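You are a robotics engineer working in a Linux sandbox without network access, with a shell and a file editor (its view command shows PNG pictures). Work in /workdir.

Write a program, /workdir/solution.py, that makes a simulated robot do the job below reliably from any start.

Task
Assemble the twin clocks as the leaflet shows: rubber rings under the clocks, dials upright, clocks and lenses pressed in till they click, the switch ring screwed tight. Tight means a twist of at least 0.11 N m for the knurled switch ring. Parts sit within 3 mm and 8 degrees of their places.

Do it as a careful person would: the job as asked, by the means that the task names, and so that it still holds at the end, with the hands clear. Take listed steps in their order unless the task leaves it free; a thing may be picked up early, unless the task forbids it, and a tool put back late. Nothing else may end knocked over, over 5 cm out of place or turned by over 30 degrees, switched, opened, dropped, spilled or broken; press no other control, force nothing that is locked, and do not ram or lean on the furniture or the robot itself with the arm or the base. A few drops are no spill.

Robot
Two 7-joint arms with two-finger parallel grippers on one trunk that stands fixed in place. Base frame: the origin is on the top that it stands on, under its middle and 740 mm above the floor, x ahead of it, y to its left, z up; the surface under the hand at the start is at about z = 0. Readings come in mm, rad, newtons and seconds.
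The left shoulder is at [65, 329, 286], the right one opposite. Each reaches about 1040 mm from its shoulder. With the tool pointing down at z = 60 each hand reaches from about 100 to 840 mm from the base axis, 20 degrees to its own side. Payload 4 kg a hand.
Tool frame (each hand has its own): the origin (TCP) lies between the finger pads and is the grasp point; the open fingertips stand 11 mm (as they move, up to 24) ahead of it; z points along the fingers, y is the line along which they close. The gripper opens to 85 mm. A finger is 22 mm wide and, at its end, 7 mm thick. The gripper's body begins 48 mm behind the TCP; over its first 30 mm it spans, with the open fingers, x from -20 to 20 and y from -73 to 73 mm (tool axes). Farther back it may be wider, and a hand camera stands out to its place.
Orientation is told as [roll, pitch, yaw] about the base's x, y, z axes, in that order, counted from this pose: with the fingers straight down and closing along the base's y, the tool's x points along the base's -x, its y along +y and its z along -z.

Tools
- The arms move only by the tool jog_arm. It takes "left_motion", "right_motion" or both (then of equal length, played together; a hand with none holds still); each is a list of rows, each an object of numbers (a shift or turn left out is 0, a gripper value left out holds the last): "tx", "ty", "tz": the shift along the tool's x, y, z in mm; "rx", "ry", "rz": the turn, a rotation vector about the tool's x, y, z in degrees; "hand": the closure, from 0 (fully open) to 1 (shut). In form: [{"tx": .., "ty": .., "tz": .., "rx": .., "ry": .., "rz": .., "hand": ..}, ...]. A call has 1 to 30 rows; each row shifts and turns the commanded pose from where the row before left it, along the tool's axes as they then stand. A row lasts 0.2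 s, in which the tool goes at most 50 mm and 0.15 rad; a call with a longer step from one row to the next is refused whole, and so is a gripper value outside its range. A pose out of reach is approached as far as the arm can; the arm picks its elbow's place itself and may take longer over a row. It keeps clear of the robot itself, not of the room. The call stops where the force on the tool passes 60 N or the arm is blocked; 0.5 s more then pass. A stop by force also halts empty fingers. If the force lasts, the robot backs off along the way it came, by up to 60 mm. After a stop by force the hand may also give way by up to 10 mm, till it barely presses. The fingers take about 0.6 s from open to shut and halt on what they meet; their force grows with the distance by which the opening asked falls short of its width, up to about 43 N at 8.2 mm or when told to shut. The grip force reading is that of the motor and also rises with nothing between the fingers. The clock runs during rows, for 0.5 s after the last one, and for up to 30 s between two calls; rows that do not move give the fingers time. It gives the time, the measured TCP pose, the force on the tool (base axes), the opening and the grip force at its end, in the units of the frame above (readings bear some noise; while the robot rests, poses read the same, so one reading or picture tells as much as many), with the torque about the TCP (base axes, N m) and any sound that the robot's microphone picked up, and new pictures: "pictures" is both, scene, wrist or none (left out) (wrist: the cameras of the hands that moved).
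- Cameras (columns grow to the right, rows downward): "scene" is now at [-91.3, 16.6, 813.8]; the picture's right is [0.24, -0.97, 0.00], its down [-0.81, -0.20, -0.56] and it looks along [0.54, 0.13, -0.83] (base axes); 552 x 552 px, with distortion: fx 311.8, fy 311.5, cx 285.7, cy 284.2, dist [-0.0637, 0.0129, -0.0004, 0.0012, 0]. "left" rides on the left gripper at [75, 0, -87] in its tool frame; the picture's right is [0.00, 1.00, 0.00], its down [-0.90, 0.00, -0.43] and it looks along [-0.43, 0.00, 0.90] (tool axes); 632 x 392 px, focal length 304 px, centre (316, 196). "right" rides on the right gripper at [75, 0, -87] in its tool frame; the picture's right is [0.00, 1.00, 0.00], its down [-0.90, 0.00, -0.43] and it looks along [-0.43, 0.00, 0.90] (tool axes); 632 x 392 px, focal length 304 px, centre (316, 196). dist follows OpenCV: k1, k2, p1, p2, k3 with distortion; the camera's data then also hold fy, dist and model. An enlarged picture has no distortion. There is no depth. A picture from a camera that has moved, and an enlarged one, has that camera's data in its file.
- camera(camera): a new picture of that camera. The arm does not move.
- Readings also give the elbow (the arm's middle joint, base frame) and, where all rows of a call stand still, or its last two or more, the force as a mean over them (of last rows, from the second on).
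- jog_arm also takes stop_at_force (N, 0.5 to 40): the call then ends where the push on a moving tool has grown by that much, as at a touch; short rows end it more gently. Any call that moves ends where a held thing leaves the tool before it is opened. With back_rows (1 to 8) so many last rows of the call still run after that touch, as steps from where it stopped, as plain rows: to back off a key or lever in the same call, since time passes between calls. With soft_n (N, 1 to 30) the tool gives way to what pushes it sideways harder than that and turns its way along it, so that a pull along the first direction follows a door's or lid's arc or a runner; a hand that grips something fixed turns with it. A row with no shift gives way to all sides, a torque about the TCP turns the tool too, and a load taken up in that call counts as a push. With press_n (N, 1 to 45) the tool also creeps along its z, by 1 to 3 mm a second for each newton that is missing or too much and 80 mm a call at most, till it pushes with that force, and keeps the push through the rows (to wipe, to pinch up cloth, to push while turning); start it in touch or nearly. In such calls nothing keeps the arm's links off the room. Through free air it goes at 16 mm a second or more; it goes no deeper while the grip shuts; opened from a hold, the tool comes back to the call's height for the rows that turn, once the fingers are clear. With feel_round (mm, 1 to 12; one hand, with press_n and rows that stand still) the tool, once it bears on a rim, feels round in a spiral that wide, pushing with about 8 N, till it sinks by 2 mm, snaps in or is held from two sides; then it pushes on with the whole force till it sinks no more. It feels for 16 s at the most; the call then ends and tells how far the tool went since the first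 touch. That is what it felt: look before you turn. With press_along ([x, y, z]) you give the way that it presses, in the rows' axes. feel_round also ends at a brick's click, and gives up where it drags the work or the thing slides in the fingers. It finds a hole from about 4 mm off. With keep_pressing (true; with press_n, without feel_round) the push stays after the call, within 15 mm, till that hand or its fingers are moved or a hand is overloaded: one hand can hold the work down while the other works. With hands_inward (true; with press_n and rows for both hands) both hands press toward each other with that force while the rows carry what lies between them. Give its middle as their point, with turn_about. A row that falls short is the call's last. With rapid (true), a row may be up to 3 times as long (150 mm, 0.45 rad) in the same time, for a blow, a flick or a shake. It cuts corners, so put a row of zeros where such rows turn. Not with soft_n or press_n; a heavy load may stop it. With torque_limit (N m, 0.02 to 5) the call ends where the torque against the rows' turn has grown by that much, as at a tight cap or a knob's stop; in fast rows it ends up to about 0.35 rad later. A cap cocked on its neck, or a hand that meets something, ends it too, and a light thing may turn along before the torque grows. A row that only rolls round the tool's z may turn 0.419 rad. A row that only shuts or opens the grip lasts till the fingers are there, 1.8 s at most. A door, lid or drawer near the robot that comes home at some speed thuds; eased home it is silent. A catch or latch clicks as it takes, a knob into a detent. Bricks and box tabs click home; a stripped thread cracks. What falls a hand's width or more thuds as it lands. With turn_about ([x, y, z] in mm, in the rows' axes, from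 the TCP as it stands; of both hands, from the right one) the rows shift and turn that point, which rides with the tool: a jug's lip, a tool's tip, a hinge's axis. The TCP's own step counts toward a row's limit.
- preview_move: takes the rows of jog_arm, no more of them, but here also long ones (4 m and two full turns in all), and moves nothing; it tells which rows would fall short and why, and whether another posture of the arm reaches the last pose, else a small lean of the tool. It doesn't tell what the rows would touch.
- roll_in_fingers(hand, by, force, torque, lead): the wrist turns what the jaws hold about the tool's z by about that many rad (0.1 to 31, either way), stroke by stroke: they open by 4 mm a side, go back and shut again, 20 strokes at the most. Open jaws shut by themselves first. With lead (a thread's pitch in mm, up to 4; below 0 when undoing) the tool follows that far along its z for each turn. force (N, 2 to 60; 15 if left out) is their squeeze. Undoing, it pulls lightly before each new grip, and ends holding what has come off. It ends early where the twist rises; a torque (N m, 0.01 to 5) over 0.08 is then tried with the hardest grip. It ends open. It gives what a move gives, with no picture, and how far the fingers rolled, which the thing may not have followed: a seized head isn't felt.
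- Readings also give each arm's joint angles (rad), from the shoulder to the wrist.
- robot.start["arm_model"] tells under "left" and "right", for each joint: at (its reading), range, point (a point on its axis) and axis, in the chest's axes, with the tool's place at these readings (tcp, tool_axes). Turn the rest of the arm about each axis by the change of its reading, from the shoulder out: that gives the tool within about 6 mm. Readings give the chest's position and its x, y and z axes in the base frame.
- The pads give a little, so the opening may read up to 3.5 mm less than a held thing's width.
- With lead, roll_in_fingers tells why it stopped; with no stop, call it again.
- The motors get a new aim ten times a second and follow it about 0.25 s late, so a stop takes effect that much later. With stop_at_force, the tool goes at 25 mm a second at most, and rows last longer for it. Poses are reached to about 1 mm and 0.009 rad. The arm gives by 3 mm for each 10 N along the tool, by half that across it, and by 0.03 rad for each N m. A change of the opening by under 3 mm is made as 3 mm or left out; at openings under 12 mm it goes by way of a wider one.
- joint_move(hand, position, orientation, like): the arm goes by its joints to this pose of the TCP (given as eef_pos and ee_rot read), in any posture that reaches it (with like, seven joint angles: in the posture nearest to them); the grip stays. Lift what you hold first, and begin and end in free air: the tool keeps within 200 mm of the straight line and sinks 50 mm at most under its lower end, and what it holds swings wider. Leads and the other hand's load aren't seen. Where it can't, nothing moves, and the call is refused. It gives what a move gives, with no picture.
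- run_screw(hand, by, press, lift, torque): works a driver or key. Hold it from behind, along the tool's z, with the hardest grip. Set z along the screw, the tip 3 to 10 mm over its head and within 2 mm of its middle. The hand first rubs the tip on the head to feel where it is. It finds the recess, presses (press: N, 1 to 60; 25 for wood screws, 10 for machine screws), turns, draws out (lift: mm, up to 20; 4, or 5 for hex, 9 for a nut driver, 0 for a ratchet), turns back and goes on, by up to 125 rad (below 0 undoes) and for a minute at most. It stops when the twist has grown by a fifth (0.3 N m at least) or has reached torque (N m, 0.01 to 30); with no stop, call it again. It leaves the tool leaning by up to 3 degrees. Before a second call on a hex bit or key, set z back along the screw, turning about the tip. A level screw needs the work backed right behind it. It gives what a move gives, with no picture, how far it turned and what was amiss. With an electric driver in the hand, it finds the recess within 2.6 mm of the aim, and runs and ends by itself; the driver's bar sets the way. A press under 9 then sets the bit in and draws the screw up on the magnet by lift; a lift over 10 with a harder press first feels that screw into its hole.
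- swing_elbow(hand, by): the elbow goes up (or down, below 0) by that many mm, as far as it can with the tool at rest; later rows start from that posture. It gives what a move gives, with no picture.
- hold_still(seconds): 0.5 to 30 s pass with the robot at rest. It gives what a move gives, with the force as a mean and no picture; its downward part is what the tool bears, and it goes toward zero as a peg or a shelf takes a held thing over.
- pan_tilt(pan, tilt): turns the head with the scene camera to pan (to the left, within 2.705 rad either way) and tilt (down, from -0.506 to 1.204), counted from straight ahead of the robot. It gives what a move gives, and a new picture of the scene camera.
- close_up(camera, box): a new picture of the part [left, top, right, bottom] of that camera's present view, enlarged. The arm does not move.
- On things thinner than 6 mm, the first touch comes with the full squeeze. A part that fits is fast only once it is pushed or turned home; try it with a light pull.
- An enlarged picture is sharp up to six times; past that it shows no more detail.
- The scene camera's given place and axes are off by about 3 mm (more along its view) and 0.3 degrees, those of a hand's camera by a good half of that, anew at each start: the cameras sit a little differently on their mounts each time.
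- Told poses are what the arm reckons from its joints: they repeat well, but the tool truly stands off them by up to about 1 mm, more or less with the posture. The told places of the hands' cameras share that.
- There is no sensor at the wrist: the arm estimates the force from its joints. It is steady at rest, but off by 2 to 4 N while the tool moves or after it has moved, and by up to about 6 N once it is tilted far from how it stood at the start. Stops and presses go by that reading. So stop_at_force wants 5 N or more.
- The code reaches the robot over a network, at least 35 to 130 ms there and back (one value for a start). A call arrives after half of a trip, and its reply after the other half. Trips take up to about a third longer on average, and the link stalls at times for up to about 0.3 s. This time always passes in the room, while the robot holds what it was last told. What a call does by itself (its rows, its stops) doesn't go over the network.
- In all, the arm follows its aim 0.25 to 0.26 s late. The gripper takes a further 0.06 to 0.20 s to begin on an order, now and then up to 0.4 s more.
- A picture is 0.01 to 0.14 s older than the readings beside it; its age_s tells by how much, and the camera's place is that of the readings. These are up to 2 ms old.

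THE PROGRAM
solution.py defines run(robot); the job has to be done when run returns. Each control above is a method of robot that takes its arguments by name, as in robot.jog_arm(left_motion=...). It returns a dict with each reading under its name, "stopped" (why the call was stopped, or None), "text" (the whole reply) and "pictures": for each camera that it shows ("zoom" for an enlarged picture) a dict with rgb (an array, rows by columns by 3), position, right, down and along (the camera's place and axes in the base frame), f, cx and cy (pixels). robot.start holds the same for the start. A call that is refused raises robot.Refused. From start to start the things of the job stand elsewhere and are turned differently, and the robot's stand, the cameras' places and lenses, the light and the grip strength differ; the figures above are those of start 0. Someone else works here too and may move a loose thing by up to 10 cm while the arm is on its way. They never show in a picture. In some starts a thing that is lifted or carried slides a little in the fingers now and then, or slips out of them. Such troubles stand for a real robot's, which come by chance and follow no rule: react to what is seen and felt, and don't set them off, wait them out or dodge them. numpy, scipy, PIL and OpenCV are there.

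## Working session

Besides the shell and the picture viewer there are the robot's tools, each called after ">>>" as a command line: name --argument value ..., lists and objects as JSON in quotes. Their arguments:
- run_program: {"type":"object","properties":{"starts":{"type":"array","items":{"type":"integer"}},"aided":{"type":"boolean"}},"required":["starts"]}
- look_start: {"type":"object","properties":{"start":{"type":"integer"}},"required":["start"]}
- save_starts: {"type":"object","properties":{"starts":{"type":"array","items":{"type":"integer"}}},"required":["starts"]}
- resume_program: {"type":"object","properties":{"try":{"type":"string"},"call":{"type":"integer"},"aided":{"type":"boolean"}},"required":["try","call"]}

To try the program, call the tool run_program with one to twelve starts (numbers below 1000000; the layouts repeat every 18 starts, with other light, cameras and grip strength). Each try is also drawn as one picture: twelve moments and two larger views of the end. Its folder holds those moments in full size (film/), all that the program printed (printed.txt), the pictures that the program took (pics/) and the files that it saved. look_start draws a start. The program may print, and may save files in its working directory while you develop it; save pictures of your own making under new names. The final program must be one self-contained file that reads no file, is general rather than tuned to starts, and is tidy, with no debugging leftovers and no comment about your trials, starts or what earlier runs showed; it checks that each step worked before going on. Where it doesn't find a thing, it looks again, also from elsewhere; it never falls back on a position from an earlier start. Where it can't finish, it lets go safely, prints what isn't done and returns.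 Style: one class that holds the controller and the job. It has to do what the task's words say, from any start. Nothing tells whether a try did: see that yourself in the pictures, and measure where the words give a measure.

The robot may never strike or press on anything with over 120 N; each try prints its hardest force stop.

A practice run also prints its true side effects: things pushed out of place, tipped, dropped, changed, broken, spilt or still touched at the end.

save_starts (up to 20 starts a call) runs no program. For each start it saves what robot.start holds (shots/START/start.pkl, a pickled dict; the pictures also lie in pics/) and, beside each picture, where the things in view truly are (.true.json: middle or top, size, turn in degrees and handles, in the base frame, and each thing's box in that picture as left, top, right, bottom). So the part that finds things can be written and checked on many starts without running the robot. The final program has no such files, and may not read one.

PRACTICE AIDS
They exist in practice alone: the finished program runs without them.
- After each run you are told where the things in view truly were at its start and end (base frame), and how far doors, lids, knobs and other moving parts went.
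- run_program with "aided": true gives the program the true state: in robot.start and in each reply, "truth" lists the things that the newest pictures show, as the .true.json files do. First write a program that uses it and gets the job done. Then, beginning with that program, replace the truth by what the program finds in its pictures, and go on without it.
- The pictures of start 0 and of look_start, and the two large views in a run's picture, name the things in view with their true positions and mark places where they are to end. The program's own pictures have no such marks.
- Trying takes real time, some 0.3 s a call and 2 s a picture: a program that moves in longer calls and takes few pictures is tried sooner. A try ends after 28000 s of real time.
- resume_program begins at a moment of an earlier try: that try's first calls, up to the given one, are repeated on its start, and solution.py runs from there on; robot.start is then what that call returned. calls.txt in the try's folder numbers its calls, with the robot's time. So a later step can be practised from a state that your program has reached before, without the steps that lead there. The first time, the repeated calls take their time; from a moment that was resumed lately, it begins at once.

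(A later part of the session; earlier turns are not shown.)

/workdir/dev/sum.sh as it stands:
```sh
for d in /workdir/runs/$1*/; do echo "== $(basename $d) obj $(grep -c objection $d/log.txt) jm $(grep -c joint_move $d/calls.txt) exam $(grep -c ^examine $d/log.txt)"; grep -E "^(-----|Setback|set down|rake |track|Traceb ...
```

>>> run_program --starts '[408,402,414,411,416,407]'

```text
start 408: the program ran to its end; ended at 778 s after 552 calls; force stops 0; side effects: none; picture: runs/035_start408/film.png
truly, at the start (base frame, mm): clock housing middle [269.0, 50.0, 59.0], turned -90.0 degrees; rubber mounting ring middle [311.0, 285.0, 24.0], turned -90.0 degrees; rubber mounting ring middle [357.0, 198.0, 24.0], turned -106.0 degrees; green lamp lens middle [253.0, 232.0, 30.0], turned -125.0 degrees; orange lamp lens middle [41.0, 271.0, 9.0], turned -124.0 degrees; blue lamp lens middle [131.0, 284.0, 12.0], turned 42.0 degrees; black speedometer middle [271.0, -198.0, 42.0], turned -69.0 degrees; white rev counter middle [316.0, -95.0, 42.0], turned -115.0 degrees; knurled switch ring middle [216.0, -130.0, 23.0], turned -90.0 degrees; clocks leaflet middle [546.0, 43.0, 133.0], turned -85.0 degrees; clock parts board middle [271.0, 50.0, 13.0], turned -90.0 degrees; water tub middle [466.0, 550.0, 28.0], turned -90.0 degrees
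truly, at the end (base frame, mm): clock housing middle [269.0, 50.0, 59.0], turned -90.0 degrees; rubber mounting ring middle [319.0, 100.0, 100.0], turned -122.0 degrees; rubber mounting ring middle [319.0, 0.0, 100.0], turned -107.0 degrees; green lamp lens middle [253.0, 86.0, 79.0], turned 144.0 degrees; orange lamp lens middle [253.0, 50.0, 79.0], turned 41.0 degrees; blue lamp lens middle [253.0, 14.0, 79.0], turned -103.0 degrees; black speedometer middle [319.0, 100.0, 95.0], turned -90.0 degrees; white rev counter middle [319.0, 0.0, 95.0], turned -90.0 degrees; knurled switch ring middle [202.0, 50.0, 91.0], turned -62.0 degrees; yellow duster middle [309.0, -493.0, 22.0], its own corners [[368.0, -470.0, 5.0], [415.0, -534.0, 17.0], [259.0, -435.0, 43.0], [304.0, -403.0, 1.0]], 20% lying open; water tub middle [466.0, 550.0, 28.0], turned -90.0 degrees
The twin clocks are assembled.

start 402: the program ran to its end; ended at 614 s after 416 calls; force stops 0; side effects: none; picture: runs/035_start402/film.png
truly, at the start (base frame, mm): clock housing middle [294.0, 35.0, 59.0], turned 75.0 degrees; rubber mounting ring middle [339.0, 280.0, 24.0], turned 149.0 degrees; rubber mounting ring middle [384.0, 197.0, 24.0], turned 177.0 degrees; green lamp lens middle [223.0, 245.0, 30.0], turned -92.0 degrees; orange lamp lens middle [222.0, 200.0, 30.0], turned -92.0 degrees; blue lamp lens middle [131.0, 287.0, 12.0], turned -123.0 degrees; black speedometer middle [229.0, -195.0, 42.0], turned 13.0 degrees; white rev counter middle [424.0, -163.0, 27.0], turned 92.0 degrees; knurled switch ring middle [217.0, -125.0, 23.0], turned -92.0 degrees; clocks leaflet middle [549.0, 162.0, 133.0], turned -85.0 degrees; clock parts board middle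 [277.0, 53.0, 13.0], turned -92.0 degrees; yellow duster middle [309.0, -493.0, 22.0], its own corners [[368.0, -470.0, 5.0], [415.0, -534.0, 17.0], [259.0, -435.0, 43.0], [304.0, -403.0, 1.0]], 20% lying open
truly, at the end (base frame, mm): clock housing middle [295.0, 35.0, 59.0], turned 75.0 degrees; rubber mounting ring middle [234.0, -1.0, 100.0], turned -119.0 degrees; rubber mounting ring middle [259.0, 97.0, 100.0], turned 180.0 degrees; green lamp lens middle [301.0, -4.0, 79.0], turned -92.0 degrees; orange lamp lens middle [310.0, 31.0, 79.0], turned -82.0 degrees; blue lamp lens middle [320.0, 66.0, 79.0], turned -104.0 degrees; black speedometer middle [234.0, -1.0, 95.0], turned 75.0 degrees; white rev counter middle [259.0, 96.0, 95.0], turned 74.0 degrees; knurled switch ring middle [360.0, 18.0, 91.0], turned -93.0 degrees; yellow duster middle [309.0, -493.0, 22.0], its own corners [[368.0, -470.0, 5.0], [415.0, -534.0, 17.0], [259.0, -435.0, 43.0], [304.0, -403.0, 1.0]], 20% lying open; water tub middle [466.0, 550.0, 28.0], turned -90.0 degrees
The twin clocks are assembled.

start 414: the program ran to its end; ended at 602 s after 402 calls; force stops 0; side effects: none; picture: runs/035_start414/film.png
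truly, at the start (base frame, mm): clock housing middle [319.0, 150.0, 59.0], turned -90.0 degrees; rubber mounting ring middle [411.0, 402.0, 24.0], turned 107.0 degrees; rubber mounting ring middle [361.0, 293.0, 24.0], turned -90.0 degrees; green lamp lens middle [261.0, 340.0, 30.0], turned -90.0 degrees; orange lamp lens middle [326.0, 361.0, 30.0], turned 124.0 degrees; black speedometer middle [345.0, -94.0, 42.0], turned -141.0 degrees; white rev counter middle [366.0, 5.0, 42.0], turned -115.0 degrees; knurled switch ring middle [266.0, -30.0, 23.0], turned -90.0 degrees; clock parts board middle [321.0, 150.0, 13.0], turned -90.0 degrees; clocks leaflet middle [580.0, 183.0, 133.0], turned -88.0 degrees; water tub middle [516.0, 650.0, 28.0], turned -90.0 degrees
truly, at the end (base frame, mm): clock housing middle [320.0, 150.0, 59.0], turned -90.0 degrees; rubber mounting ring middle [369.0, 200.0, 100.0], turned 108.0 degrees; rubber mounting ring middle [370.0, 100.0, 100.0], turned -109.0 degrees; green lamp lens middle [303.0, 186.0, 79.0], turned -149.0 degrees; orange lamp lens middle [304.0, 150.0, 79.0], turned -145.0 degrees; blue lamp lens middle [304.0, 114.0, 79.0], turned -44.0 degrees; black speedometer middle [369.0, 201.0, 95.0], turned -90.0 degrees; white rev counter middle [370.0, 101.0, 95.0], turned -89.0 degrees; knurled switch ring middle [253.0, 150.0, 91.0], turned -114.0 degrees; yellow duster middle [359.0, -393.0, 22.0], its own corners [[418.0, -370.0, 5.0], [465.0, -434.0, 17.0], [309.0, -335.0, 43.0], [354.0, -303.0, 1.0]], 20% lying open; water tub middle [516.0, 650.0, 28.0], turned -90.0 degrees; clock parts board middle [321.0, 150.0, 13.0], turned -90.0 degrees; clocks leaflet middle [580.0, 183.0, 133.0], turned -88.0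 degrees
The twin clocks are assembled.

start 411: the program ran to its end; ended at 657 s after 439 calls; force stops 0; side effects: none; picture: runs/035_start411/film.png
truly, at the start (base frame, mm): clock housing middle [319.0, 50.0, 59.0], turned -90.0 degrees; rubber mounting ring middle [341.0, 299.0, 24.0], turned 155.0 degrees; rubber mounting ring middle [386.0, 210.0, 24.0], turned -5.0 degrees; green lamp lens middle [301.0, 219.0, 30.0], turned 8.0 degrees; orange lamp lens middle [149.0, 230.0, 12.0], turned -140.0 degrees; blue lamp lens middle [261.0, 285.0, 30.0], turned -90.0 degrees; black speedometer middle [387.0, -201.0, 42.0], turned -178.0 degrees; white rev counter middle [463.0, -103.0, 26.0], turned -105.0 degrees; knurled switch ring middle [266.0, -130.0, 23.0], turned -90.0 degrees; clocks leaflet middle [586.0, 141.0, 133.0], turned -91.0 degrees; clock parts board middle [321.0, 50.0, 13.0], turned -90.0 degrees; water tub middle [516.0, 550.0, 28.0], turned -90.0 degrees
truly, at the end (base frame, mm): clock housing middle [319.0, 50.0, 59.0], turned -90.0 degrees; rubber mounting ring middle [369.0, 0.0, 100.0], turned 149.0 degrees; rubber mounting ring middle [370.0, 100.0, 100.0], turned -5.0 degrees; green lamp lens middle [303.0, 86.0, 79.0], turned -127.0 degrees; orange lamp lens middle [303.0, 50.0, 79.0], turned -89.0 degrees; blue lamp lens middle [303.0, 14.0, 79.0], turned -90.0 degrees; black speedometer middle [369.0, 100.0, 95.0], turned -91.0 degrees; white rev counter middle [369.0, 0.0, 95.0], turned -90.0 degrees; knurled switch ring middle [252.0, 50.0, 91.0], turned -60.0 degrees; yellow duster middle [359.0, -493.0, 22.0], its own corners [[418.0, -470.0, 5.0], [465.0, -534.0, 17.0], [309.0, -435.0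, 43.0], [354.0, -403.0, 1.0]], 20% lying open; water tub middle [516.0, 550.0, 28.0], turned -90.0 degrees
The twin clocks are assembled.

start 416: the program ran to its end; ended at 710 s after 475 calls; force stops 0; side effects: none; picture: runs/035_start416/film.png
truly, at the start (base frame, mm): clock housing middle [319.0, 50.0, 59.0], turned -90.0 degrees; rubber mounting ring middle [361.0, 285.0, 24.0], turned -90.0 degrees; rubber mounting ring middle [361.0, 193.0, 24.0], turned -90.0 degrees; green lamp lens middle [195.0, 220.0, 9.0], turned 99.0 degrees; orange lamp lens middle [193.0, 191.0, 9.0], turned -89.0 degrees; blue lamp lens middle [261.0, 285.0, 30.0], turned -90.0 degrees; black speedometer middle [410.0, -200.0, 42.0], turned 141.0 degrees; white rev counter middle [415.0, -94.0, 42.0], turned 116.0 degrees; knurled switch ring middle [266.0, -130.0, 23.0], turned -90.0 degrees; clocks leaflet middle [598.0, 56.0, 133.0], turned -95.0 degrees; clock parts board middle [321.0, 50.0, 13.0], turned -90.0 degrees; yellow duster middle [359.0, -493.0, 22.0], its own corners [[418.0, -470.0, 5.0], [465.0, -534.0, 17.0], [309.0, -435.0, 43.0], [354.0, -403.0, 1.0]], 20% lying open
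truly, at the end (base frame, mm): clock housing middle [319.0, 50.0, 59.0], turned -90.0 degrees; rubber mounting ring middle [369.0, 100.0, 100.0], turned -89.0 degrees; rubber mounting ring middle [369.0, 0.0, 100.0], turned -85.0 degrees; green lamp lens middle [303.0, 86.0, 79.0], turned 170.0 degrees; orange lamp lens middle [303.0, 50.0, 79.0], turned -157.0 degrees; blue lamp lens middle [303.0, 14.0, 79.0], turned -120.0 degrees; black speedometer middle [369.0, 100.0, 95.0], turned -90.0 degrees; white rev counter middle [369.0, 0.0, 95.0], turned -90.0 degrees; knurled switch ring middle [252.0, 50.0, 91.0], turned -61.0 degrees; yellow duster middle [359.0, -493.0, 22.0], its own corners [[418.0, -470.0, 5.0], [465.0, -534.0, 17.0], [309.0, -435.0, 43.0], [354.0, -403.0, 1.0]], 20% lying open; water tub middle [516.0, 550.0, 28.0], turned -90.0 degrees
The twin clocks are assembled.

start 407: the program ran to its end; ended at 588 s after 375 calls; force stops 0; side effects: none; picture: runs/035_start407/film.png
truly, at the start (base frame, mm): clock housing middle [319.0, 150.0, 59.0], turned -90.0 degrees; rubber mounting ring middle [361.0, 385.0, 24.0], turned -90.0 degrees; rubber mounting ring middle [438.0, 362.0, 20.0], turned -172.0 degrees; green lamp lens middle [291.0, 356.0, 30.0], turned 75.0 degrees; orange lamp lens middle [298.0, 299.0, 30.0], turned -62.0 degrees; blue lamp lens middle [149.0, 353.0, 9.0], turned 99.0 degrees; black speedometer middle [379.0, -97.0, 42.0], turned -84.0 degrees; white rev counter middle [366.0, 5.0, 42.0], turned -115.0 degrees; knurled switch ring middle [266.0, -30.0, 23.0], turned -90.0 degrees; clocks leaflet middle [569.0, 42.0, 133.0], turned -88.0 degrees; clock parts board middle [321.0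, 150.0, 13.0], turned -90.0 degrees; water tub middle [516.0, 650.0, 28.0], turned -90.0 degrees
truly, at the end (base frame, mm): clock housing middle [317.0, 150.0, 59.0], turned -89.0 degrees; rubber mounting ring middle [367.0, 200.0, 100.0], turned -88.0 degrees; rubber mounting ring middle [368.0, 100.0, 100.0], turned -111.0 degrees; green lamp lens middle [301.0, 186.0, 79.0], turned 71.0 degrees; orange lamp lens middle [301.0, 150.0, 79.0], turned -89.0 degrees; blue lamp lens middle [302.0, 114.0, 79.0], turned -7.0 degrees; black speedometer middle [367.0, 201.0, 95.0], turned -89.0 degrees; white rev counter middle [368.0, 101.0, 95.0], turned -89.0 degrees; knurled switch ring middle [250.0, 149.0, 91.0], turned -118.0 degrees; yellow duster middle [359.0, -393.0, 22.0], its own corners [[418.0, -370.0, 5.0], [465.0, -434.0, 17.0], [309.0, -335.0, 43.0], [354.0, -303.0, 1.0]], 20% lying open; water tub middle [516.0, 650.0, 28.0], turned -90.0 degrees; clock parts board middle [321.0, 150.0, 13.0], turned -90.0 degrees
The twin clocks are assembled.
```

```bash
cd /workdir && sh dev/sum.sh 035 130; cp -r src src_v35; python final.py /tmp/final.py
```

```text
== 035_start402 obj 27 jm 1 exam 11
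[green 43] [orange 82] [blue 124] 
   set down at [298.19 193.63  49.2 ] tool z [-0.25  0.43 -0.87] axis [0. 0. 1.] [blue 170] [switch 215] [rubber 359] [rubber 411] 
   Setback: the fingers did not close on the rubber ring  [rubber 434] [black 470] [white 513] 
   set down at [ 291.83 -170.68   63.11] tool z [ 0.61 -0.61 -0.5 ] axis [ 0. -0.  1.] [white 557] 
== 035_start407 obj 2 jm 0 exam 11
[green 48] 
   set down at [385.25 309.83  48.9 ] tool z [-0.34  0.   -0.94] axis [-0. -0.  1.] [green 84] [orange 123] [blue 163] 
   set down at [255.04 -78.74  45.33] tool z [-0.32 -0.54 -0.78] axis [-0.  0.  1.] [blue 223] [switch 267] [rubber 401] [rubber 440] [black 494] [white 538] 
== 035_start408 obj 92 jm 0 exam 15
[green 42] [orange 78] 
   rake right [ 48.09 258.65  42.85] [ 42.43 -42.43   0.  ] True [-0.29  0.5  -0.82] [0.73 0.67 0.15] [orange 118] 
   rake right [ 43.59 262.13  45.61] [ 42.43 -42.43   0.  ] True [-0.29  0.5  -0.82] [-0.62  0.56  0.55] [orange 160] 
   rake right [  1.83 271.39  30.45] [ 57.96 -15.53   0.  ] False [ 0.5   0.29 -0.82] [-0.86  0.32 -0.41] [orange 207] 
   rake right [ 42.33 255.68  29.87] [60.  0.  0.] False [-0.29  0.5  -0.82] [ 0.95  0.08 -0.29] [orange 255] 
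   rake right [127.25 295.42  30.5 ] [-30.   -51.96   0.  ] False [-0.29  0.5  -0.82] [ 0.79 -0.36 -0.5 ] [orange 303] 
   set down at [252.41 195.31  47.62] tool z [ 0.67  0.01 -0.75] axis [-0.  0.  1.] [orange 354] [blue 396] 
   set down at [250.97 190.35  41.62] tool z [ 0.84  0.22 -0.5 ] axis [0. 0. 1.] [blue 441] [switch 484] [rubber 617] [rubber 657] [black 696] [white 738] 
== 035_start411 obj 2 jm 0 exam 13
[green 41] [orange 82] 
   set down at [358.72 -99.47  46.02] tool z [-0.28 -0.17 -0.94] axis [-0.87 -0.5   0.  ] [orange 134] 
   set down at [ 273.   -181.09   42.9 ] tool z [-0.59 -0.59 -0.55] axis [-0.  0.  1.] [orange 182] [blue 225] [switch 269] [rubber 402] 
   Setback: the left: row 8 (left hand): the held thing left the tool;  [rubber 431] [rubber 464] [black 503] [white 542] 
   set down at [ 355.05 -169.72   65.91] tool z [ 0.61 -0.61 -0.51] axis [-0.  0.  1.] [white 584] 
   Setback: the fingers did not close on the white clock  [white 610] 
== 035_start414 obj 1 jm 1 exam 11
[green 47] [orange 85] [blue 124] 
   set down at [255.14  34.07  46.05] tool z [ 0.17 -0.29 -0.94] axis [ 0.47 -0.81 -0.34] [blue 188] 
   set down at [233.23 -82.35  41.56] tool z [ 0.61 -0.6  -0.52] axis [-0. -0.  1.] [blue 233] [switch 281] [rubber 411] [rubber 447] 
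   Setback: the left: row 4 (left hand): the held thing left the tool;  [rubber 469] [black 517] [white 557] 
== 035_start416 obj 0 jm 0 exam 14
[green 41] 
   set down at [ 319.77 -162.81   45.2 ] tool z [ 0.   -0.65 -0.76] axis [ 0. -0.  1.] [green 98] [orange 140] 
   set down at [ 318.05 -164.89   47.18] tool z [-0.15  0.09 -0.99] axis [-0.87  0.5   0.  ] [orange 188] 
   set down at [ 249.56 -178.13   41.42] tool z [-0.22 -0.83 -0.51] axis [0. 0. 1.] [orange 235] 
   Setback: the fingers did not close on the orange lens  [orange 261] 
   set down at [305.13 -91.15  54.4 ] tool z [-0.  0. -1.] axis [0. 0. 1.] [orange 297] 
   set down at [ 335.41 -135.86   55.  ] tool z [ 0.    0.01 -1.  ] axis [-0.  0.  1.] [orange 336] [blue 373] [switch 416] [rubber 546] [rubber 584] [black 621] [white 661] 
1975 lines; long: []
debug left: []
attrs never read: set()
```

```bash
cd /workdir && sed -n 1,700p /tmp/final.py 2>/dev/null | head -c 29000
```

```text
"""Assembles the twin clocks: lamp lenses, switch ring, rubber rings, clocks.

Lengths are in mm and angles in radians. A pose is a position with a rotation
matrix; a part's pose is the middle of its foot with the direction of its axis.
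"""
import itertools
from types import SimpleNamespace as Record

import cv2
import numpy as np
from scipy.spatial.transform import Rotation

DEG = np.pi / 180
UP = np.array([0.0, 0.0, 1.0])
HANDS = ("left", "right")
SIDE = {"left": 1, "right": -1}

# The robot.
TOOL_DOWN = np.diag([-1.0, 1.0, -1.0])
FULL_OPENING = 85.3
TIP_REACH = ([0, 17, 34, 51, 68, 85.3], [24.1, 24.4, 23.2, 20.8, 16.7, 10.9])
PAD_HALF_WIDTH = 11.0
FINGER_THICKNESS = {0: 8.0, 8: 9.0, 18: 10.0, 30: 11.0}
CAMERA_AT = np.array([75.0, 0.0, -87.0])
CAMERA_PITCH = 25.46 * DEG
CAMERA_AXES = np.array([[0, -np.cos(CAMERA_PITCH), -np.sin(CAMERA_PITCH)],
                        [1, 0, 0],
                        [0, -np.sin(CAMERA_PITCH), np.cos(CAMERA_PITCH)]])
CAMERA_FOCAL, CAMERA_SIZE = 304.0, np.array([632, 392])
UPPER_ARM, FOREARM, WRIST_TO_TCP = 421.0, 314.0, 310.0
SHOULDER = {hand: np.array([62.0, 330.0 * side, 286.0]) for hand, side in SIDE.items()}
COLUMN_RADIUS = 50.0
PARKING = {hand: np.array([350.0, 560.0 * side, 180.0]) for hand, side in SIDE.items()}
OPEN_LANE = 340.0
SHELF_FRONT, SHELF_UNDERSIDE, WALL_BEHIND_BOARD, WRIST_RADIUS = 440.0, 580.0, 410.0, 60.0

# The map of heights that moves are checked against.
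MAP_ORIGIN, MAP_CELL, MAP_SHAPE = np.array([-200.0, -800.0]), 2.0, (550, 800)
BENCH_AREA = np.array([[-40.0, -500.0], [640.0, 660.0]])
CLUTTER_HEIGHT, HEADWAY = 70.0, 10.0
BOARD_TOP = 18.0
WOOD, MAT = np.array([180.0, 165.0, 139.0]), np.array([102.0, 132.0, 117.0])
LEAFLET_LEAN = 27 * DEG


def unit(v):
    return v / np.linalg.norm(v, axis=-1, keepdims=True)


def turn(axis, angle):
    return Rotation.from_rotvec(np.asarray(axis, float) * angle).as_matrix()


def heading(angle):
    return np.array([np.cos(angle), np.sin(angle), 0.0])


def angle_between(a, b):
    return float(np.arccos(np.clip(unit(a) @ unit(b), -1, 1)))


def wrap(angle):
    return (angle + np.pi) % (2 * np.pi) - np.pi


def swing(a, b):
    """The shortest rotation that takes direction a to direction b."""
    axis = np.cross(a, b)
    if np.linalg.norm(axis) < 1e-9:
        axis = np.cross(a, [1.0, 0.0, 0.0] if abs(a[0]) < 0.9 else UP)
    return turn(unit(axis), angle_between(a, b))


def tip_reach(width):
    return float(np.interp(width, *TIP_REACH))


def circle(x, y, z, radius, count=36):
    angles = np.arange(count) * 2 * np.pi / count
    return np.column_stack([x + radius * np.cos(angles), y + radius * np.sin(angles), np.full(count, float(z))])


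def rectangle(x0, x1, y0, y1, z):
    return np.array([[x0, y0, z], [x1, y0, z], [x1, y1, z], [x0, y1, z]], float)


def along_loops(loops, spacing):
    """Evenly spaced points on closed polygons, with their tangents."""
    points, tangents = [], []
    for loop in loops:
        sides = np.roll(loop, -1, 0) - loop
        lengths = np.linalg.norm(sides, axis=1) + 1e-9
        ends = np.cumsum(lengths)
        marks = np.arange(spacing / 2, ends[-1], spacing)
        side = np.searchsorted(ends, marks)
        tangents.append(sides[side] / lengths[side, None])
        points.append(loop[side] + tangents[-1] * (marks - ends[side] + lengths[side])[:, None])
    return np.vstack(points), np.vstack(tangents)


def lattice(xs, ys, zs):
    return np.stack(np.meshgrid(xs, ys, zs, indexing="ij"), -1).reshape(-1, 3)


def ramp(value, zero, one):
    return np.clip((value - zero) / (one - zero), 0, 1)


def sample(image, pixels):
    """Interpolated values of a picture at pixels (..., 2); zero outside of it."""
    flat = np.asarray(pixels, np.float32).reshape(-1, 1, 2)
    values = np.concatenate([cv2.remap(image, flat[i:i + 30000], None, cv2.INTER_LINEAR)
                             for i in range(0, len(flat), 30000)])
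    return values.reshape(pixels.shape[:-1] + image.shape[2:])


def flat_model(loops, **patches):
    """A thing that stands flat: its edges, and for some shades the points that have and that lack them."""
    return Record(edges=along_loops(loops, 3.0), shades=list(patches), patches=[
        (np.vstack([inside, outside]), np.r_[np.full(len(inside), 0.5 / len(inside)),
                                             np.full(len(outside), -0.5 / len(outside))])
        for inside, outside in patches.values()])


def border(*sides):
    return along_loops([rectangle(*sides)], 6.0)[0]


def on_leaflet(points):
    return points[:, :1] * [np.sin(LEAFLET_LEAN), 0, np.cos(LEAFLET_LEAN)] + points[:, 1:2] * [0, 1, 0]


ROBOT_BLOCKS = [circle(*SHOULDER[hand][:2], 390, COLUMN_RADIUS) for hand in HANDS]
ROBOT_BLOCKS += [circle(-20, 0, 800, 50), rectangle(-20, 72, -32, 32, 90)]

# The housing's x runs from the switch to the cups, the board's and the leaflet's away from the robot.
HOLES = {"green lens": (-16.0, 36.0), "orange lens": (-16.0, 0.0), "blue lens": (-16.0, -36.0)}
CUPS = {"black clock": (50.0, 50.0), "white clock": (50.0, -50.0)}
SWITCH, RECESS = (-67.0, 0.0), (20.0, 0.0)
BAR_TOP, SWITCH_TOP, CUP_LEDGE, CUP_RIM = 77.3, 95.0, 94.0, 100.0
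HOUSING_BODY = np.array([(x, y, 64.0) for x, y in ((-93, -24), (-2, -86), (72, -86), (72, 86), (-2, 86), (-93, 24))])
HOUSING_BLOCKS = ([rectangle(-93, 90, -92, 92, 26), HOUSING_BODY, rectangle(-39, -4, -54, 54, BAR_TOP),
                   circle(*SWITCH, SWITCH_TOP, 13)] + [circle(*cup, CUP_RIM, 35) for cup in CUPS.values()])
BOARD = flat_model([rectangle(-110, 110, -280, 280, BOARD_TOP)],
                   wood=(border(-102, 102, -272, 272, BOARD_TOP), border(-124, 124, -294, 294, BOARD_TOP)))
LENS_HOLDER = rectangle(-75, -45, 120, 260, 26)
LEAFLET = flat_model([on_leaflet(rectangle(0, 297, -210, 210, 0))],
                     grey=(on_leaflet(border(7, 120, -203, 203, 0)), on_leaflet(border(-10, 120, -220, 220, 0))))


def solid(pieces, bore=0.0, marks=()):
    """A round part from convex pieces along its axis, each a shade and a profile of (radius, height)."""
    profile = np.array([corner for _, corners in pieces for corner in corners], float)
    shape = Record(bore=bore, profile=profile, radius=profile[:, 0].max(), height=profile[-1, 1], rims=[], skins={})
    shape.size = np.hypot(shape.radius, shape.height / 2)
    middle = UP * shape.height / 2
    spacing = min(shape.radius - bore, shape.height) / 5
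    for shade, corners in pieces:
        shape.rims.append(np.vstack([circle(0, 0, z, r) for r, z in corners]) - middle)
        section = np.array([(bore, 0, corners[0][1]), *[(r, 0, z) for r, z in corners], (bore, 0, corners[-1][1])])
        for (r, _, z), (outward, _, upward) in zip(*along_loops([section], spacing)):
            if shade and r > 0.3:
                ring = circle(0, 0, z, r, int(np.ceil(2 * np.pi * r / spacing)))
                normals = np.column_stack([ring[:, :2] / r * upward, np.full(len(ring), -outward)])
                shape.skins.setdefault(shade, []).append(np.hstack([ring - middle, normals * spacing ** 2]))
    shape.skins = {shade: np.vstack(rings) for shade, rings in shape.skins.items()}
    shape.corners = np.vstack(shape.rims)
    marks = [*marks, (bore, 0), (bore, shape.height)] if bore else marks
    shape.marks = [circle(0, 0, z, r) - middle for r, z in marks]
    shape.area = np.pi * (shape.radius ** 2 - bore ** 2)
    return shape


LENS_FOOT = [("dark", [(5.0, 0), (5.6, 1.2), (5.6, 10)]), (None, [(9, 10), (9, 13)])]
LENS_DOME = [(8.5, 13), (8.5, 19.4), (5, 23), (0.1, 24)]
CLOCK = solid([("metal", [(23.5, 0), (23.5, 34)]), ("metal", [(27.7, 34), (27.7, 45.5), (27, 47.9)]),
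               ("plain", [(24.9, 47.9), (24.9, 48)])], marks=[(2.7, 48)])
SHAPES = {
    **{name: solid(LENS_FOOT + [(name.split()[0], LENS_DOME)]) for name in HOLES},
    "switch ring": solid([("chrome", [(15.2, 0), (15.6, 0.7), (15.6, 9.3), (15.2, 10)])], bore=10.6,
                         marks=[(15.1, 0), (15.1, 10)]),
    "rubber ring": solid([("dark", [(28, 0), (29.5, 1), (29.5, 10), (28, 11)])], bore=24.7),
    **{name: CLOCK for name in CUPS},
}

KIND = {name: name.split()[1] if name in HOLES or name in CUPS else name for name in SHAPES}

# What shows a part from afar: a shade, the band of radii that has it, the bands that are bare,
# how high that is, and the score that is worth a closer look.
STEM_SIGN = ("colourless", (0, 7), [(15, 20)], 12, 0.8)
SIGNS = {
    **{name: [(name.split()[0], (0, 6), [(16, 22)], 15, 0.15), STEM_SIGN] for name in HOLES},
    "switch ring": [("taken", (11, 15), [(0, 6), (20, 25)], 8, 0.4), ("taken", (0, 9), [(22, 27)], 14, 0.5)],
    "rubber ring": [("dark", (23, 30), [(0, 12), (37, 42)], 6, 0.5), ("dark", (0, 26), [(36, 42)], 16, 0.4)],
    **{name: [("taken", (0, 22), [(38, 46)], 36, 0.7)] for name in CUPS},
}

# How a part is held: the width between the pads, their offset from its axis, the band of heights over its foot
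# that they bear on, how high the fingertips are while it is fitted, the force that sets it in, and the tilts
# at which it may be laid down on the way to standing it up.
HOLDS = {
    "lens": Record(width=17.6, offset=0, band=(10, 19), tips=12, force=25, lying=(70, 90, 110)),
    "switch ring": Record(width=31, offset=0, band=(1, 9), tips=2, force=8, lying=(80, 90)),
    "rubber ring": Record(width=6.7, offset=27, band=(1, 10), tips=6, force=8, lying=(60, 70)),
    "clock": Record(width=56, offset=0, band=(34, 45), tips=36, force=28, lying=(70, 90, 110)),
}
NEEDLE_AT_REST = 135 * DEG
TIGHTENING_TORQUE, THREAD_PITCH = 0.2, 1.0
BETWEEN_BORE_AND_CHAMFER = 11.2
RAKE_LENGTHS = (60, 30, 20, 10)
SKIRTING_RADIUS, SIGHTING_OFFSET = 140.0, 50.0
ROUNDS_PER_SEAT, TIME_ALLOWED = 12, 5000.0

# The leaflet's steps: where each part goes, the height at which its foot enters, and that at which it rests.
SEATS = (
    [Record(label=name, part=name, at=at, mouth=BAR_TOP, foot=67.0) for name, at in HOLES.items()]
    + [Record(label="switch ring", part="switch ring", at=SWITCH, mouth=SWITCH_TOP, foot=86.0)]
    + [Record(label="rubber ring under the " + name, part="rubber ring", at=at, mouth=CUP_RIM, foot=CUP_LEDGE + 0.5)
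       for name, at in CUPS.items()]
    + [Record(label=name, part=name, at=at, mouth=CUP_LEDGE + 11.5, foot=71.0) for name, at in CUPS.items()])


def housing_model(fitted=()):
    """The housing as it looks from above with some of its seats filled."""
    filled = {seat.at: KIND[seat.part] for seat in fitted}
    rims = {hole: [(BAR_TOP, 6.0)] for hole in HOLES.values()}
    rims.update({cup: [(CUP_RIM, 33.8), (CUP_RIM - 1.4, 30.4), (CUP_LEDGE, 24.7)] for cup in CUPS.values()})
    rims[SWITCH] = [(SWITCH_TOP, 9.1)]
    tops = {"lens": [], "switch ring": [(96, 15.3)], "rubber ring": [(CUP_RIM, 33.8), (102, 29.5)],
            "clock": [(118, 27.4), (119, 24.9)]}
    rims.update({at: tops[kind] for at, kind in filled.items()})
    loops = [circle(*at, z, radius) for at in rims for z, radius in rims[at]]
    return flat_model(
        [rectangle(-39, -4, -54, 54, BAR_TOP)] + loops,
        dim=(lattice(np.arange(-32, -6, 4), np.arange(-50, 51, 4), [BAR_TOP]), border(-53, 8, -66, 66, 66)),
        grey=tuple(along_loops([HOUSING_BODY * scale], 4.0)[0] for scale in ([0.85, 0.85, 1], [1.25, 1.25, 0.7])))


class Setback(Exception):
    """A step did not work out; the job looks again and tries anew."""


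class ClockAssembler:
    def __init__(self, robot):
        self.robot = robot
        self.state = robot.start
        self.mount = {camera: np.zeros(6) for camera in HANDS + ("scene",)}
        self.gain = {camera: np.array([0.96, 1.0, 1.08], np.float32) for camera in self.mount}
        self.heights = self.airspace = np.full(MAP_SHAPE, 130, np.float32)
        self.board = self.leaflet = self.housing = self.head_view = None
        self.overview, self.earlier_overview, self.bulky = [], [], []
        self.grip = None
        self.clicked = False
        self.failed_tries = []
        self.fitted = []
        self.begun, self.fastened = set(), set()
        self.last_seen = {}
        self.ring_top = 0.3 * UP
        self.hindrance = "none"

    # ------------------------------------------------------------------ arms

    def pose(self, hand):
        rotation = Rotation.from_euler("xyz", self.state[hand + "_ee_rot"]).as_matrix()
        return np.array(self.state[hand + "_eef_pos"], float), rotation @ TOOL_DOWN

    def width(self, hand):
        return self.state[hand + "_width"]

    def jog(self, hand, rows, **options):
        """Moves a hand, and listens for a part that snaps in or pops out again."""
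        self.state = self.robot.jog_arm(**{hand + "_motion": rows}, **options)
        sounds = " ".join(line for line in self.state["text"].splitlines() if line.startswith("heard"))
        self.clicked = (self.clicked or "snap" in sounds) and "pop" not in sounds
        return self.state

    def open_to(self, hand, width):
        self.jog(hand, [{"hand": float(np.clip(1 - width / FULL_OPENING, 0, 1))}])

    @staticmethod
    def line(start, end, step=45.0, long_way=False):
        """Poses from start (left out) to end, straight, in steps that one row may take."""
        (p0, r0), (p1, r1) = start, end
        lean = Rotation.from_matrix(swing(UP, r0.T @ r1[:, 2]))
        rest = lean.as_matrix().T @ r0.T @ r1
        spin = np.arctan2(rest[1, 0], rest[0, 0])
        if long_way:
            spin -= np.copysign(2 * np.pi, spin)
        angle = np.hypot(lean.magnitude(), spin)
        count = max(1, int(np.ceil(max(np.linalg.norm(p1 - p0) / step, angle / 0.14) - 1e-6)))
        return [(p0 + (p1 - p0) * t, r0 @ turn(lean.as_rotvec(), t) @ turn(UP, spin * t))
                for t in np.arange(1, count + 1) / count]

    def rows(self, hand, path):
        rows = []
        for (p0, r0), (p1, r1) in zip([self.pose(hand)] + path, path):
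            step = np.r_[r0.T @ (p1 - p0), Rotation.from_matrix(r0.T @ r1).as_rotvec() / DEG]
            rows.append(dict(zip(("tx", "ty", "tz", "rx", "ry", "rz"), map(float, step))))
        return rows

    def shortfall(self, hand, path):
        """What the robot objects to in a path; empty if all of it is in reach."""
        keep = np.unique(np.linspace(0, len(path) - 1, min(len(path), 30)).round().astype(int))
        try:
            reply = self.robot.preview_move(**{hand + "_motion": self.rows(hand, [path[i] for i in keep])})
        except self.robot.Refused as refusal:
            return str(refusal)
        return reply["text"] if "fall short" in reply["text"] else ""

    def follow(self, hand, path, **options):
        """Runs along a path; tells whether the robot stopped on the way."""
        rows = self.rows(hand, [pose for a, b in zip([self.pose(hand)] + path, path) for pose in self.line(a, b, 48)])
        for first in range(0, len(rows), 30):
            if self.jog(hand, rows[first:first + 30], **options)["stopped"]:
                return True
        return False

    def glide(self, hand, path):
        """Runs along a path on which nothing should be met."""
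        if self.follow(hand, path):
            raise Setback(f"the {hand} arm was stopped on its way: {self.state['stopped']}")

    def move(self, hand, position, rotation=None, step=45.0, **options):
        start = self.pose(hand)
        end = (np.asarray(position, float), start[1] if rotation is None else rotation)
        return self.follow(hand, self.line(start, end, step), **options)

    def feel_towards(self, hand, position, rotation, step=45.0):
        """Goes on till a touch stops the tool twice at one place; tells how far short it ends."""
        touched = None
        for force in (8, 10, 10, 10):
            stopped = self.move(hand, position, rotation, step, stop_at_force=force)
            here = self.pose(hand)[0]
            if "left the tool" in (self.state["stopped"] or ""):
                raise Setback("the part has slipped out of the fingers")
            if not stopped or touched is not None and np.linalg.norm(here - touched) < 1:
                break
            touched, step = here, 2.0
        return float(np.linalg.norm(here - position))

    def forward(self, hand, joints):
        """Tool pose, joint axes and points on them for some joint angles."""
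        model = self.robot.start["arm_model"][hand]
        rotation, shift = np.eye(3), np.array(self.robot.start["chest position"], float)
        axes, points = [], []
        for axis, point, angle in zip(np.array(model["axis"]), np.array(model["point"]), joints - model["at"]):
            axes.append(rotation @ axis)
            points.append(rotation @ point + shift)
            rotation = rotation @ cv2.Rodrigues(unit(axis) * angle)[0]
            shift = points[-1] - rotation @ point
        tool = rotation @ np.array(model["tool_axes"]).T
        return rotation @ model["tcp"] + shift, tool, np.array(axes), np.array(points)

    def postures(self, hand, position, rotation):
        """Joint angles that reach a pose, those with a high elbow and far from their ends first."""
        low, high = np.array(self.robot.start["arm_model"][hand]["range"]).T
        found = []
        for shoulder, bend, wrist in itertools.product((0.0, 0.8, 1.8), (0.8, -0.8), (-1.5, 1.5)):
            joints = np.array([shoulder, 0.3, 0.0, 1.9, 0.0, bend, wrist])
            for count in range(60):
                tcp, tool, axes, points = self.forward(hand, joints)
                error = np.r_[(position - tcp) / 300, cv2.Rodrigues(rotation @ tool.T)[0].ravel()]
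                jacobian = np.vstack([np.cross(axes, tcp - points).T / 300, axes.T])
                inverse = jacobian.T @ np.linalg.inv(jacobian @ jacobian.T + 2e-3 * np.eye(6))
                wish = -((2 * joints - low - high) / (high - low)) ** 5
                wish[:3] += np.cross(axes[:3], points[3] - points[:3])[:, 2] / 1200
                change = inverse @ error + (np.eye(7) - inverse @ jacobian) @ wish * (count < 50) * 0.4
                joints = np.clip(joints + change * min(1, 0.4 / (np.abs(change).max() + 1e-9)), low, high)
            room = np.minimum(joints - low, high - joints)[[0, 1, 2, 4, 5, 6]].min()
            if np.linalg.norm(error) < 0.015 and points[3][2] > 280:
                found.append((min(room, 0.9) + points[3][2] / 600, joints))
        return [joints for _, joints in sorted(found, key=lambda entry: -entry[0])]

    @staticmethod
    def reach_margin(hand, position, rotation):
        """A quick guess, in mm, of how well the arm's links can take up a pose."""
        wrist = position - WRIST_TO_TCP * rotation[:, 2] - SHOULDER[hand]
        distance = np.linalg.norm(wrist)
        margin = min(distance - 250, 722 - distance)
        if margin < 0:
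            return margin
        along = (UPPER_ARM ** 2 - FOREARM ** 2 + distance ** 2) / (2 * distance)
        side = unit(np.cross(wrist, UP + 1e-6))
        swivel = np.linspace(-1.1, 1.1, 7)[:, None]
        outward = np.cos(swivel) * np.cross(side, wrist / distance) + np.sin(swivel) * side
        elbows = wrist / distance * along + outward * np.sqrt(UPPER_ARM ** 2 - along ** 2)
        bend = np.arccos(np.clip((wrist - elbows) @ rotation[:, 2] / FOREARM, -1, 1)).min()
        return min(margin, (1.95 - bend) * 200)

    @staticmethod
    def finger_points(width):
        """Points on the outside of both pads, in the tool's frame."""
        return np.array([(x, side * (width / 2 + depth), tip_reach(width) - back)
                         for x in np.linspace(-PAD_HALF_WIDTH, PAD_HALF_WIDTH, 5) for side in (1, -1)
                         for back, thickness in FINGER_THICKNESS.items() for depth in (0, thickness)])

    @staticmethod
    def finger_hulls(width):
        """Convex bodies, in the tool's frame, that hold the fingers."""
        tip = tip_reach(width)
        pad, knuckle = [(12, 8, tip + 1), (12, 11, tip - 38)], [(15, 14, tip - 36), (21, 34, -48)]
        return [np.array([(x, side * (width / 2 + y), z) for half, out, z in piece
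                          for x in (-half, half) for y in (-0.5, out)])
                for side in (1, -1) for piece in (pad, knuckle)]

    @staticmethod
    def hand_points(width):
        """Points on the outside of the knuckles, the hand, its camera and the wrist."""
        tip = tip_reach(width)
        knuckles = [(x * half, y * (width / 2 + out), z)
                    for half, out, z in ((14, 12, tip - 38), (14, 22, tip - 55), (20, 31, -48), (20, 31, -78))
                    for x in (-1, 0, 1) for y in (-1, -0.5, 0, 0.5, 1)]
        wrist = [(radius * np.cos(a), radius * np.sin(a), -back)
                 for back in range(80, 330, 24) for radius in [np.interp(back, (80, 145, 320), (38, 47, 55))]
                 for a in np.arange(12) * np.pi / 6]
        camera = list(itertools.product((55, 90), (-22, 0, 22), (-75, -110)))
        camera += list(itertools.product((78,), (-46, 0, 46), (-145, -175)))
        return np.array(knuckles + wrist + camera, float)

    @staticmethod
    def load_points(grip):
        return SHAPES[grip.name].corners[::3] @ swing(UP, grip.axis).T * 1.05 + grip.centre

    def tool_points(self, width, grip=None):
        load = [self.load_points(grip)] if grip else []
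        return np.vstack([self.finger_points(width), self.hand_points(width)] + load)

    def holding(self, hand):
        return self.grip if self.grip and self.grip.hand == hand else None

    def height_at(self, points, heights=None):
        cells = ((points[..., :2] - MAP_ORIGIN) / MAP_CELL).round().astype(int)
        cells = np.clip(cells, 0, np.array(MAP_SHAPE) - 1)
        return (self.heights if heights is None else heights)[cells[..., 0], cells[..., 1]]

    def clearance(self, path, points, heights):
        """The least room, along a path, of some tool points over a map."""
        world = np.concatenate([points @ rotation.T + position for position, rotation in path])
        return float((world[:, 2] - self.height_at(world, heights)).min())

    def headroom(self, path):
        """The least room, along a path, between the wrist and the wall or the shelf on it."""
        wrists = np.array([position - WRIST_TO_TCP * rotation[:, 2] for position, rotation in path])
        room = np.maximum(SHELF_FRONT - wrists[:, 0], SHELF_UNDERSIDE - wrists[:, 2])
        if self.board is not None:
            room = np.minimum(room, WALL_BEHIND_BOARD - (wrists - [*self.board[:2], 0]) @ heading(self.board[2]))
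        return float(room.min() - WRIST_RADIUS)

    def round_the_housing(self, first, last, step, long_way):
        """Like a line, but bent so that what is carried does not hang over the housing's recesses."""
        path = self.line(first, last, 0.7 * step, long_way)
        start, end = (complex(*(position[:2] - self.housing[:2])) for position, _ in (first, last))
        shares = np.arange(1, len(path) + 1) / len(path)
        spots = start * (end / start) ** shares
        spots *= np.maximum(1, SKIRTING_RADIUS * np.sqrt(np.abs(np.sin(np.pi * shares))) / np.abs(spots))
        return [(np.r_[self.housing[:2] + [spot.real, spot.imag], position[2]], rotation)
                for spot, (position, rotation) in zip(spots, path)]

    def by_the_lane(self, first, last, step, long_way):
        """Like a line, but along the open lane with the tool upright."""
        lane = [(np.r_[OPEN_LANE, p[1:]], swing(r[:, 2], -UP) @ r) for p, r in (first, last)]
        return self.line(first, lane[0], step) + self.line(*lane, step, long_way) + self.line(lane[1], last, step)

    def routes(self, hand, goal):
        """Ways through free air to a pose, the best first."""
        start, load = self.pose(hand), self.holding(hand)
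        points = self.tool_points(self.width(hand), load)
        step = 30.0 if load else 45.0
        ways = [self.round_the_housing] * bool(load) + [self.line, self.by_the_lane]
        for way, long_way in itertools.product(ways, (False, True)):
            for level in (0, 130, 160, 195, 240, 300):
                first, last = ((np.r_[p[:2], max(p[2], level)], r) for p, r in (start, goal))
                across = way(first, last, step, long_way)
                if (self.clearance(across, points, self.airspace) >= HEADWAY
                        and self.headroom([first] + across) >= min(self.headroom([start]), 0) - 4):
                    rise = self.line(start, first, step) if first[0][2] > start[0][2] else []
                    sink = self.line(last, goal, step) if last[0][2] > goal[0][2] else []
                    yield rise + across + sink
                    break

    def change_posture(self, hand, goal):
        """High over the bench, goes by the joints into a posture that suits the goal."""
        postures = self.postures(hand, *goal)[:2]
        position = self.pose(hand)[0]
        if not postures:
            return
        self.move(hand, np.r_[position[:2], max(position[2], 190)])
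        self.move(hand, [290, position[1], 230])
        if self.pose(hand)[0][2] < 200 or self.pose(hand)[0][0] > 330:
            return
        stage = [290 + min(0, WRIST_TO_TCP * goal[1][0, 2]) / 2, goal[0][1], 240]
        angles = Rotation.from_matrix(turn(UP, 1e-4) @ turn([1, 0, 0], 1e-4) @ goal[1] @ TOOL_DOWN).as_euler("xyz")
        for joints in postures:
            try:
                self.state = self.robot.joint_move(hand=hand, position=list(map(float, stage)),
                                                   orientation=angles.tolist(), like=joints.tolist())
                return
            except self.robot.Refused:
                continue

    def travel(self, hand, position, rotation, then=(), insist=True):
        """Goes through free air to a pose from which the poses in `then` are in reach too."""
        goal = (np.asarray(position, float), rotation)
        onward = [pose for a, b in zip([goal, *then], then) for pose in self.line(a, b)]
        for changed in (False, True):
            objections = []
            for path in self.routes(hand, goal):
                objections.append(self.shortfall(hand, path + onward))
                if not objections[-1]:
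                    self.glide(hand, path)
                    return True
                if "no clear posture" in objections[-1]:
                    return False
            if changed or not insist or not objections:
                return False
            self.change_posture(hand, goal)

    def park(self, hand):
        """Takes a hand out to its side, unfolding a shoulder that has gone over the top."""
        goal = (PARKING[hand], turn(UP, SIDE[hand] * 70 * DEG) @ TOOL_DOWN)
        if np.linalg.norm(self.pose(hand)[0] - goal[0]) > 30:
            if max(self.state[hand + "_joint angles"][:2]) < 0:
                self.change_posture(hand, goal)
            if not self.travel(hand, *goal):
                position = self.pose(hand)[0]
                self.move(hand, [OPEN_LANE, position[1], max(position[2], 200)])

    def use(self, hand):
        """Clears the bench for one hand."""
        self.park("left" if hand == "right" else "right")

    # --------------------------------------------------------------- cameras

    def view(self, camera, picture):
        """A picture with its camera's place, corrected by what is known of the mount."""
        image = np.ascontiguousarray(picture["rgb"])
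        focal, centre = float(picture["f"]), np.array([picture["cx"], picture["cy"]]) - 0.5
        if picture.get("dist") is not None:
            lens = np.array([[focal, 0, centre[0]], [0, picture.get("fy", focal), centre[1]], [0, 0, 1]])
            ideal = np.array([[focal, 0, centre[0]], [0, focal, centre[1]], [0, 0, 1]])
            image = cv2.undistort(image, lens, np.array(picture["dist"], float), None, ideal)
        axes = np.column_stack([picture["right"], picture["down"], picture["along"]])
        view = Record(camera=camera, image=image, focal=focal, centre=centre, seen=np.ones(image.shape[:2], np.float32),
                      told=(np.array(picture["position"], float), axes), aim=np.eye(3))
        self.remount(view, self.mount[camera])
        if camera not in HANDS:
            return view
        position, rotation = self.pose(camera)
        return self.masked(view, [finger @ rotation.T + position for finger in self.finger_hulls(self.width(camera))])

    def masked(self, view, bodies):
        """A view without what lies within the outlines of some convex bodies."""
        view = Record(**{**vars(view), "seen": view.seen.copy()})
        for points in bodies:
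            pixels = np.clip(self.project(view, points), -1e5, 1e5).round().astype(np.int32)
            cv2.fillConvexPoly(view.seen, cv2.convexHull(pixels), 0)
        return view

    @staticmethod
    def remount(view, mount):
        position, axes = view.told
        view.position, view.axes = position + axes @ mount[:3], axes @ cv2.Rodrigues(mount[3:])[0] @ view.aim
        return view

    @staticmethod
    def project(view, points
```

```bash
cd /workdir && awk '/^----- orange.* 23[45]/{p=1} /^----- blue/{p=0} p' runs/035_start416/log.txt | cut -c1-220; grep -n "^-----" runs/035_start416/log.txt | head -8
```

```text
----- orange lens 235.1
survey [-0.04 -0.16  0.  ] 0.92
examine orange lens [ 247.17 -200.36   33.  ] -> [ 244.11 -195.47   30.  ] [-0. -0.  1.] [0.77 0.43 0.4  0.34]
options 24 ['l0.0', 'l0.0', 'l0.0', 'l0.0']
grasp left [ 0.    0.   24.36] [ 0.  0. -1.] tool z [ 0.  0. -1.] x [-0.38 -0.93 -0.  ] 34.6 0.0
confirm [-0.16  0.04 -0.  ] [0.77 0.43] 0.13
closed 0.0 25.5 [0.3, -0.1, -0.3]
Setback: the fingers did not close on the orange lens 
----- orange lens 261.7
survey [-0.04 -0.16  0.  ] 0.92
examine orange lens [ 315.26 -141.03   33.  ] -> [ 319.21 -141.6    30.  ] [-0. -0.  1.] [0.81 0.4  0.4  0.32]
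options 30 ['l0.0', 'l0.0', 'l0.0', 'l0.0']
grasp left [ 0.    0.   24.36] [ 0.  0. -1.] tool z [ 0.  0. -1.] x [-0.45 -0.89 -0.  ] 34.6 0.0
confirm [-0.32  0.64 -0.  ] [0.76 0.41] 0.26
closed 17.5 30.1 [0.3, -0.5, -0.2]
width 17.5
track [ 0.13 -0.16  0.  ] 0.79 [ 0.13 -0.14  0.  ] 0.78
sight seat [ 0.13 -0.16  0.05] 0.79
width 17.5
in hand [-0.18 -0.   -0.31] [0.22 0.34] lower [-0.01 -0.01  2.27] 0.37
set down at [305.13 -91.15  54.4 ] tool z [-0.  0. -1.] axis [0. 0. 1.]
width 17.5
landed [0.07 0.05 0.1 ]
----- orange lens 297.2
survey [-0.16 -0.03  0.  ] 0.93
examine orange lens [300.14 -93.3   33.  ] -> [302.61 -93.58  30.  ] [-0. -0.  1.] [0.58 0.36 0.72 0.38]
options 30 ['r0.1', 'r0.1', 'r0.1', 'r0.1']
grasp right [ 0.    0.   24.36] [ 0.  0. -1.] tool z [ 0.  0. -1.] x [-0.27  0.96  0.  ] 34.6 0.06
confirm [ 0.83  0.16 -0.  ] [0.74 0.44] 0.19
closed 16.8 30.7 [0.3, -0.5, -0.6]
width 16.8
sight seat [-0.26 -0.12  0.28] 0.8
width 16.8
in hand [0.01 0.31 0.07] [0.22 0.31] lower [-0.   -0.01  2.8 ] 0.39
set down at [ 335.41 -135.86   55.  ] tool z [ 0.    0.01 -1.  ] axis [-0.  0.  1.]
width 16.8
landed [ 0.19  0.36 -0.1 ]
----- orange lens 336.1
survey [ 0.13  0.13 -0.  ] 0.91
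examine orange lens [ 331.05 -135.46   33.  ] -> [ 335.01 -134.66   30.  ] [-0. -0.  1.] [0.84 0.39 0.48 0.17]
options 30 ['r0.1', 'r0.1', 'r0.1', 'r0.1']
grasp right [ 0.    0.   24.36] [ 0.  0. -1.] tool z [ 0.  0. -1.] x [-0.37  0.93  0.  ] 34.6 0.08
confirm [-0.16 -0.45 -0.  ] [0.77 0.49] 0.14
closed 18.2 30.4 [-0.4, 0.4, 0.8]
width 18.2
sight seat [ 0.26 -0.17  0.01] 0.88
width 17.5
in hand [-0.1   0.29 -1.67] [0.5  0.42] lower [-0.02 -0.01  4.95] 0.4
width 17.5
enter foot 72.37 72.3 [  -0.23   -0.29 -157.79] [-0.4, -0.7, 0.5] []
      HEARD right 10 ['press_n', 'press_along'] [302.1  49.3 102.7] ['heard: snap'] snap
press 25 {} [302.1  49.3 102.7] [  -0.11    0.   -157.91] [-1.4, -7.1, 23.3] ['heard: snap']
pressed foot 68.47 67.0
sits? orange lens [-0.15  0.13  1.84] 1.18 [0.83 0.41 0.72 0.43]
5:----- green lens 41.3
22:----- green lens 98.6
39:----- orange lens 140.5
54:----- orange lens 188.0
69:----- orange lens 235.1
77:----- orange lens 261.7
92:----- orange lens 297.2
106:----- orange lens 336.1
```

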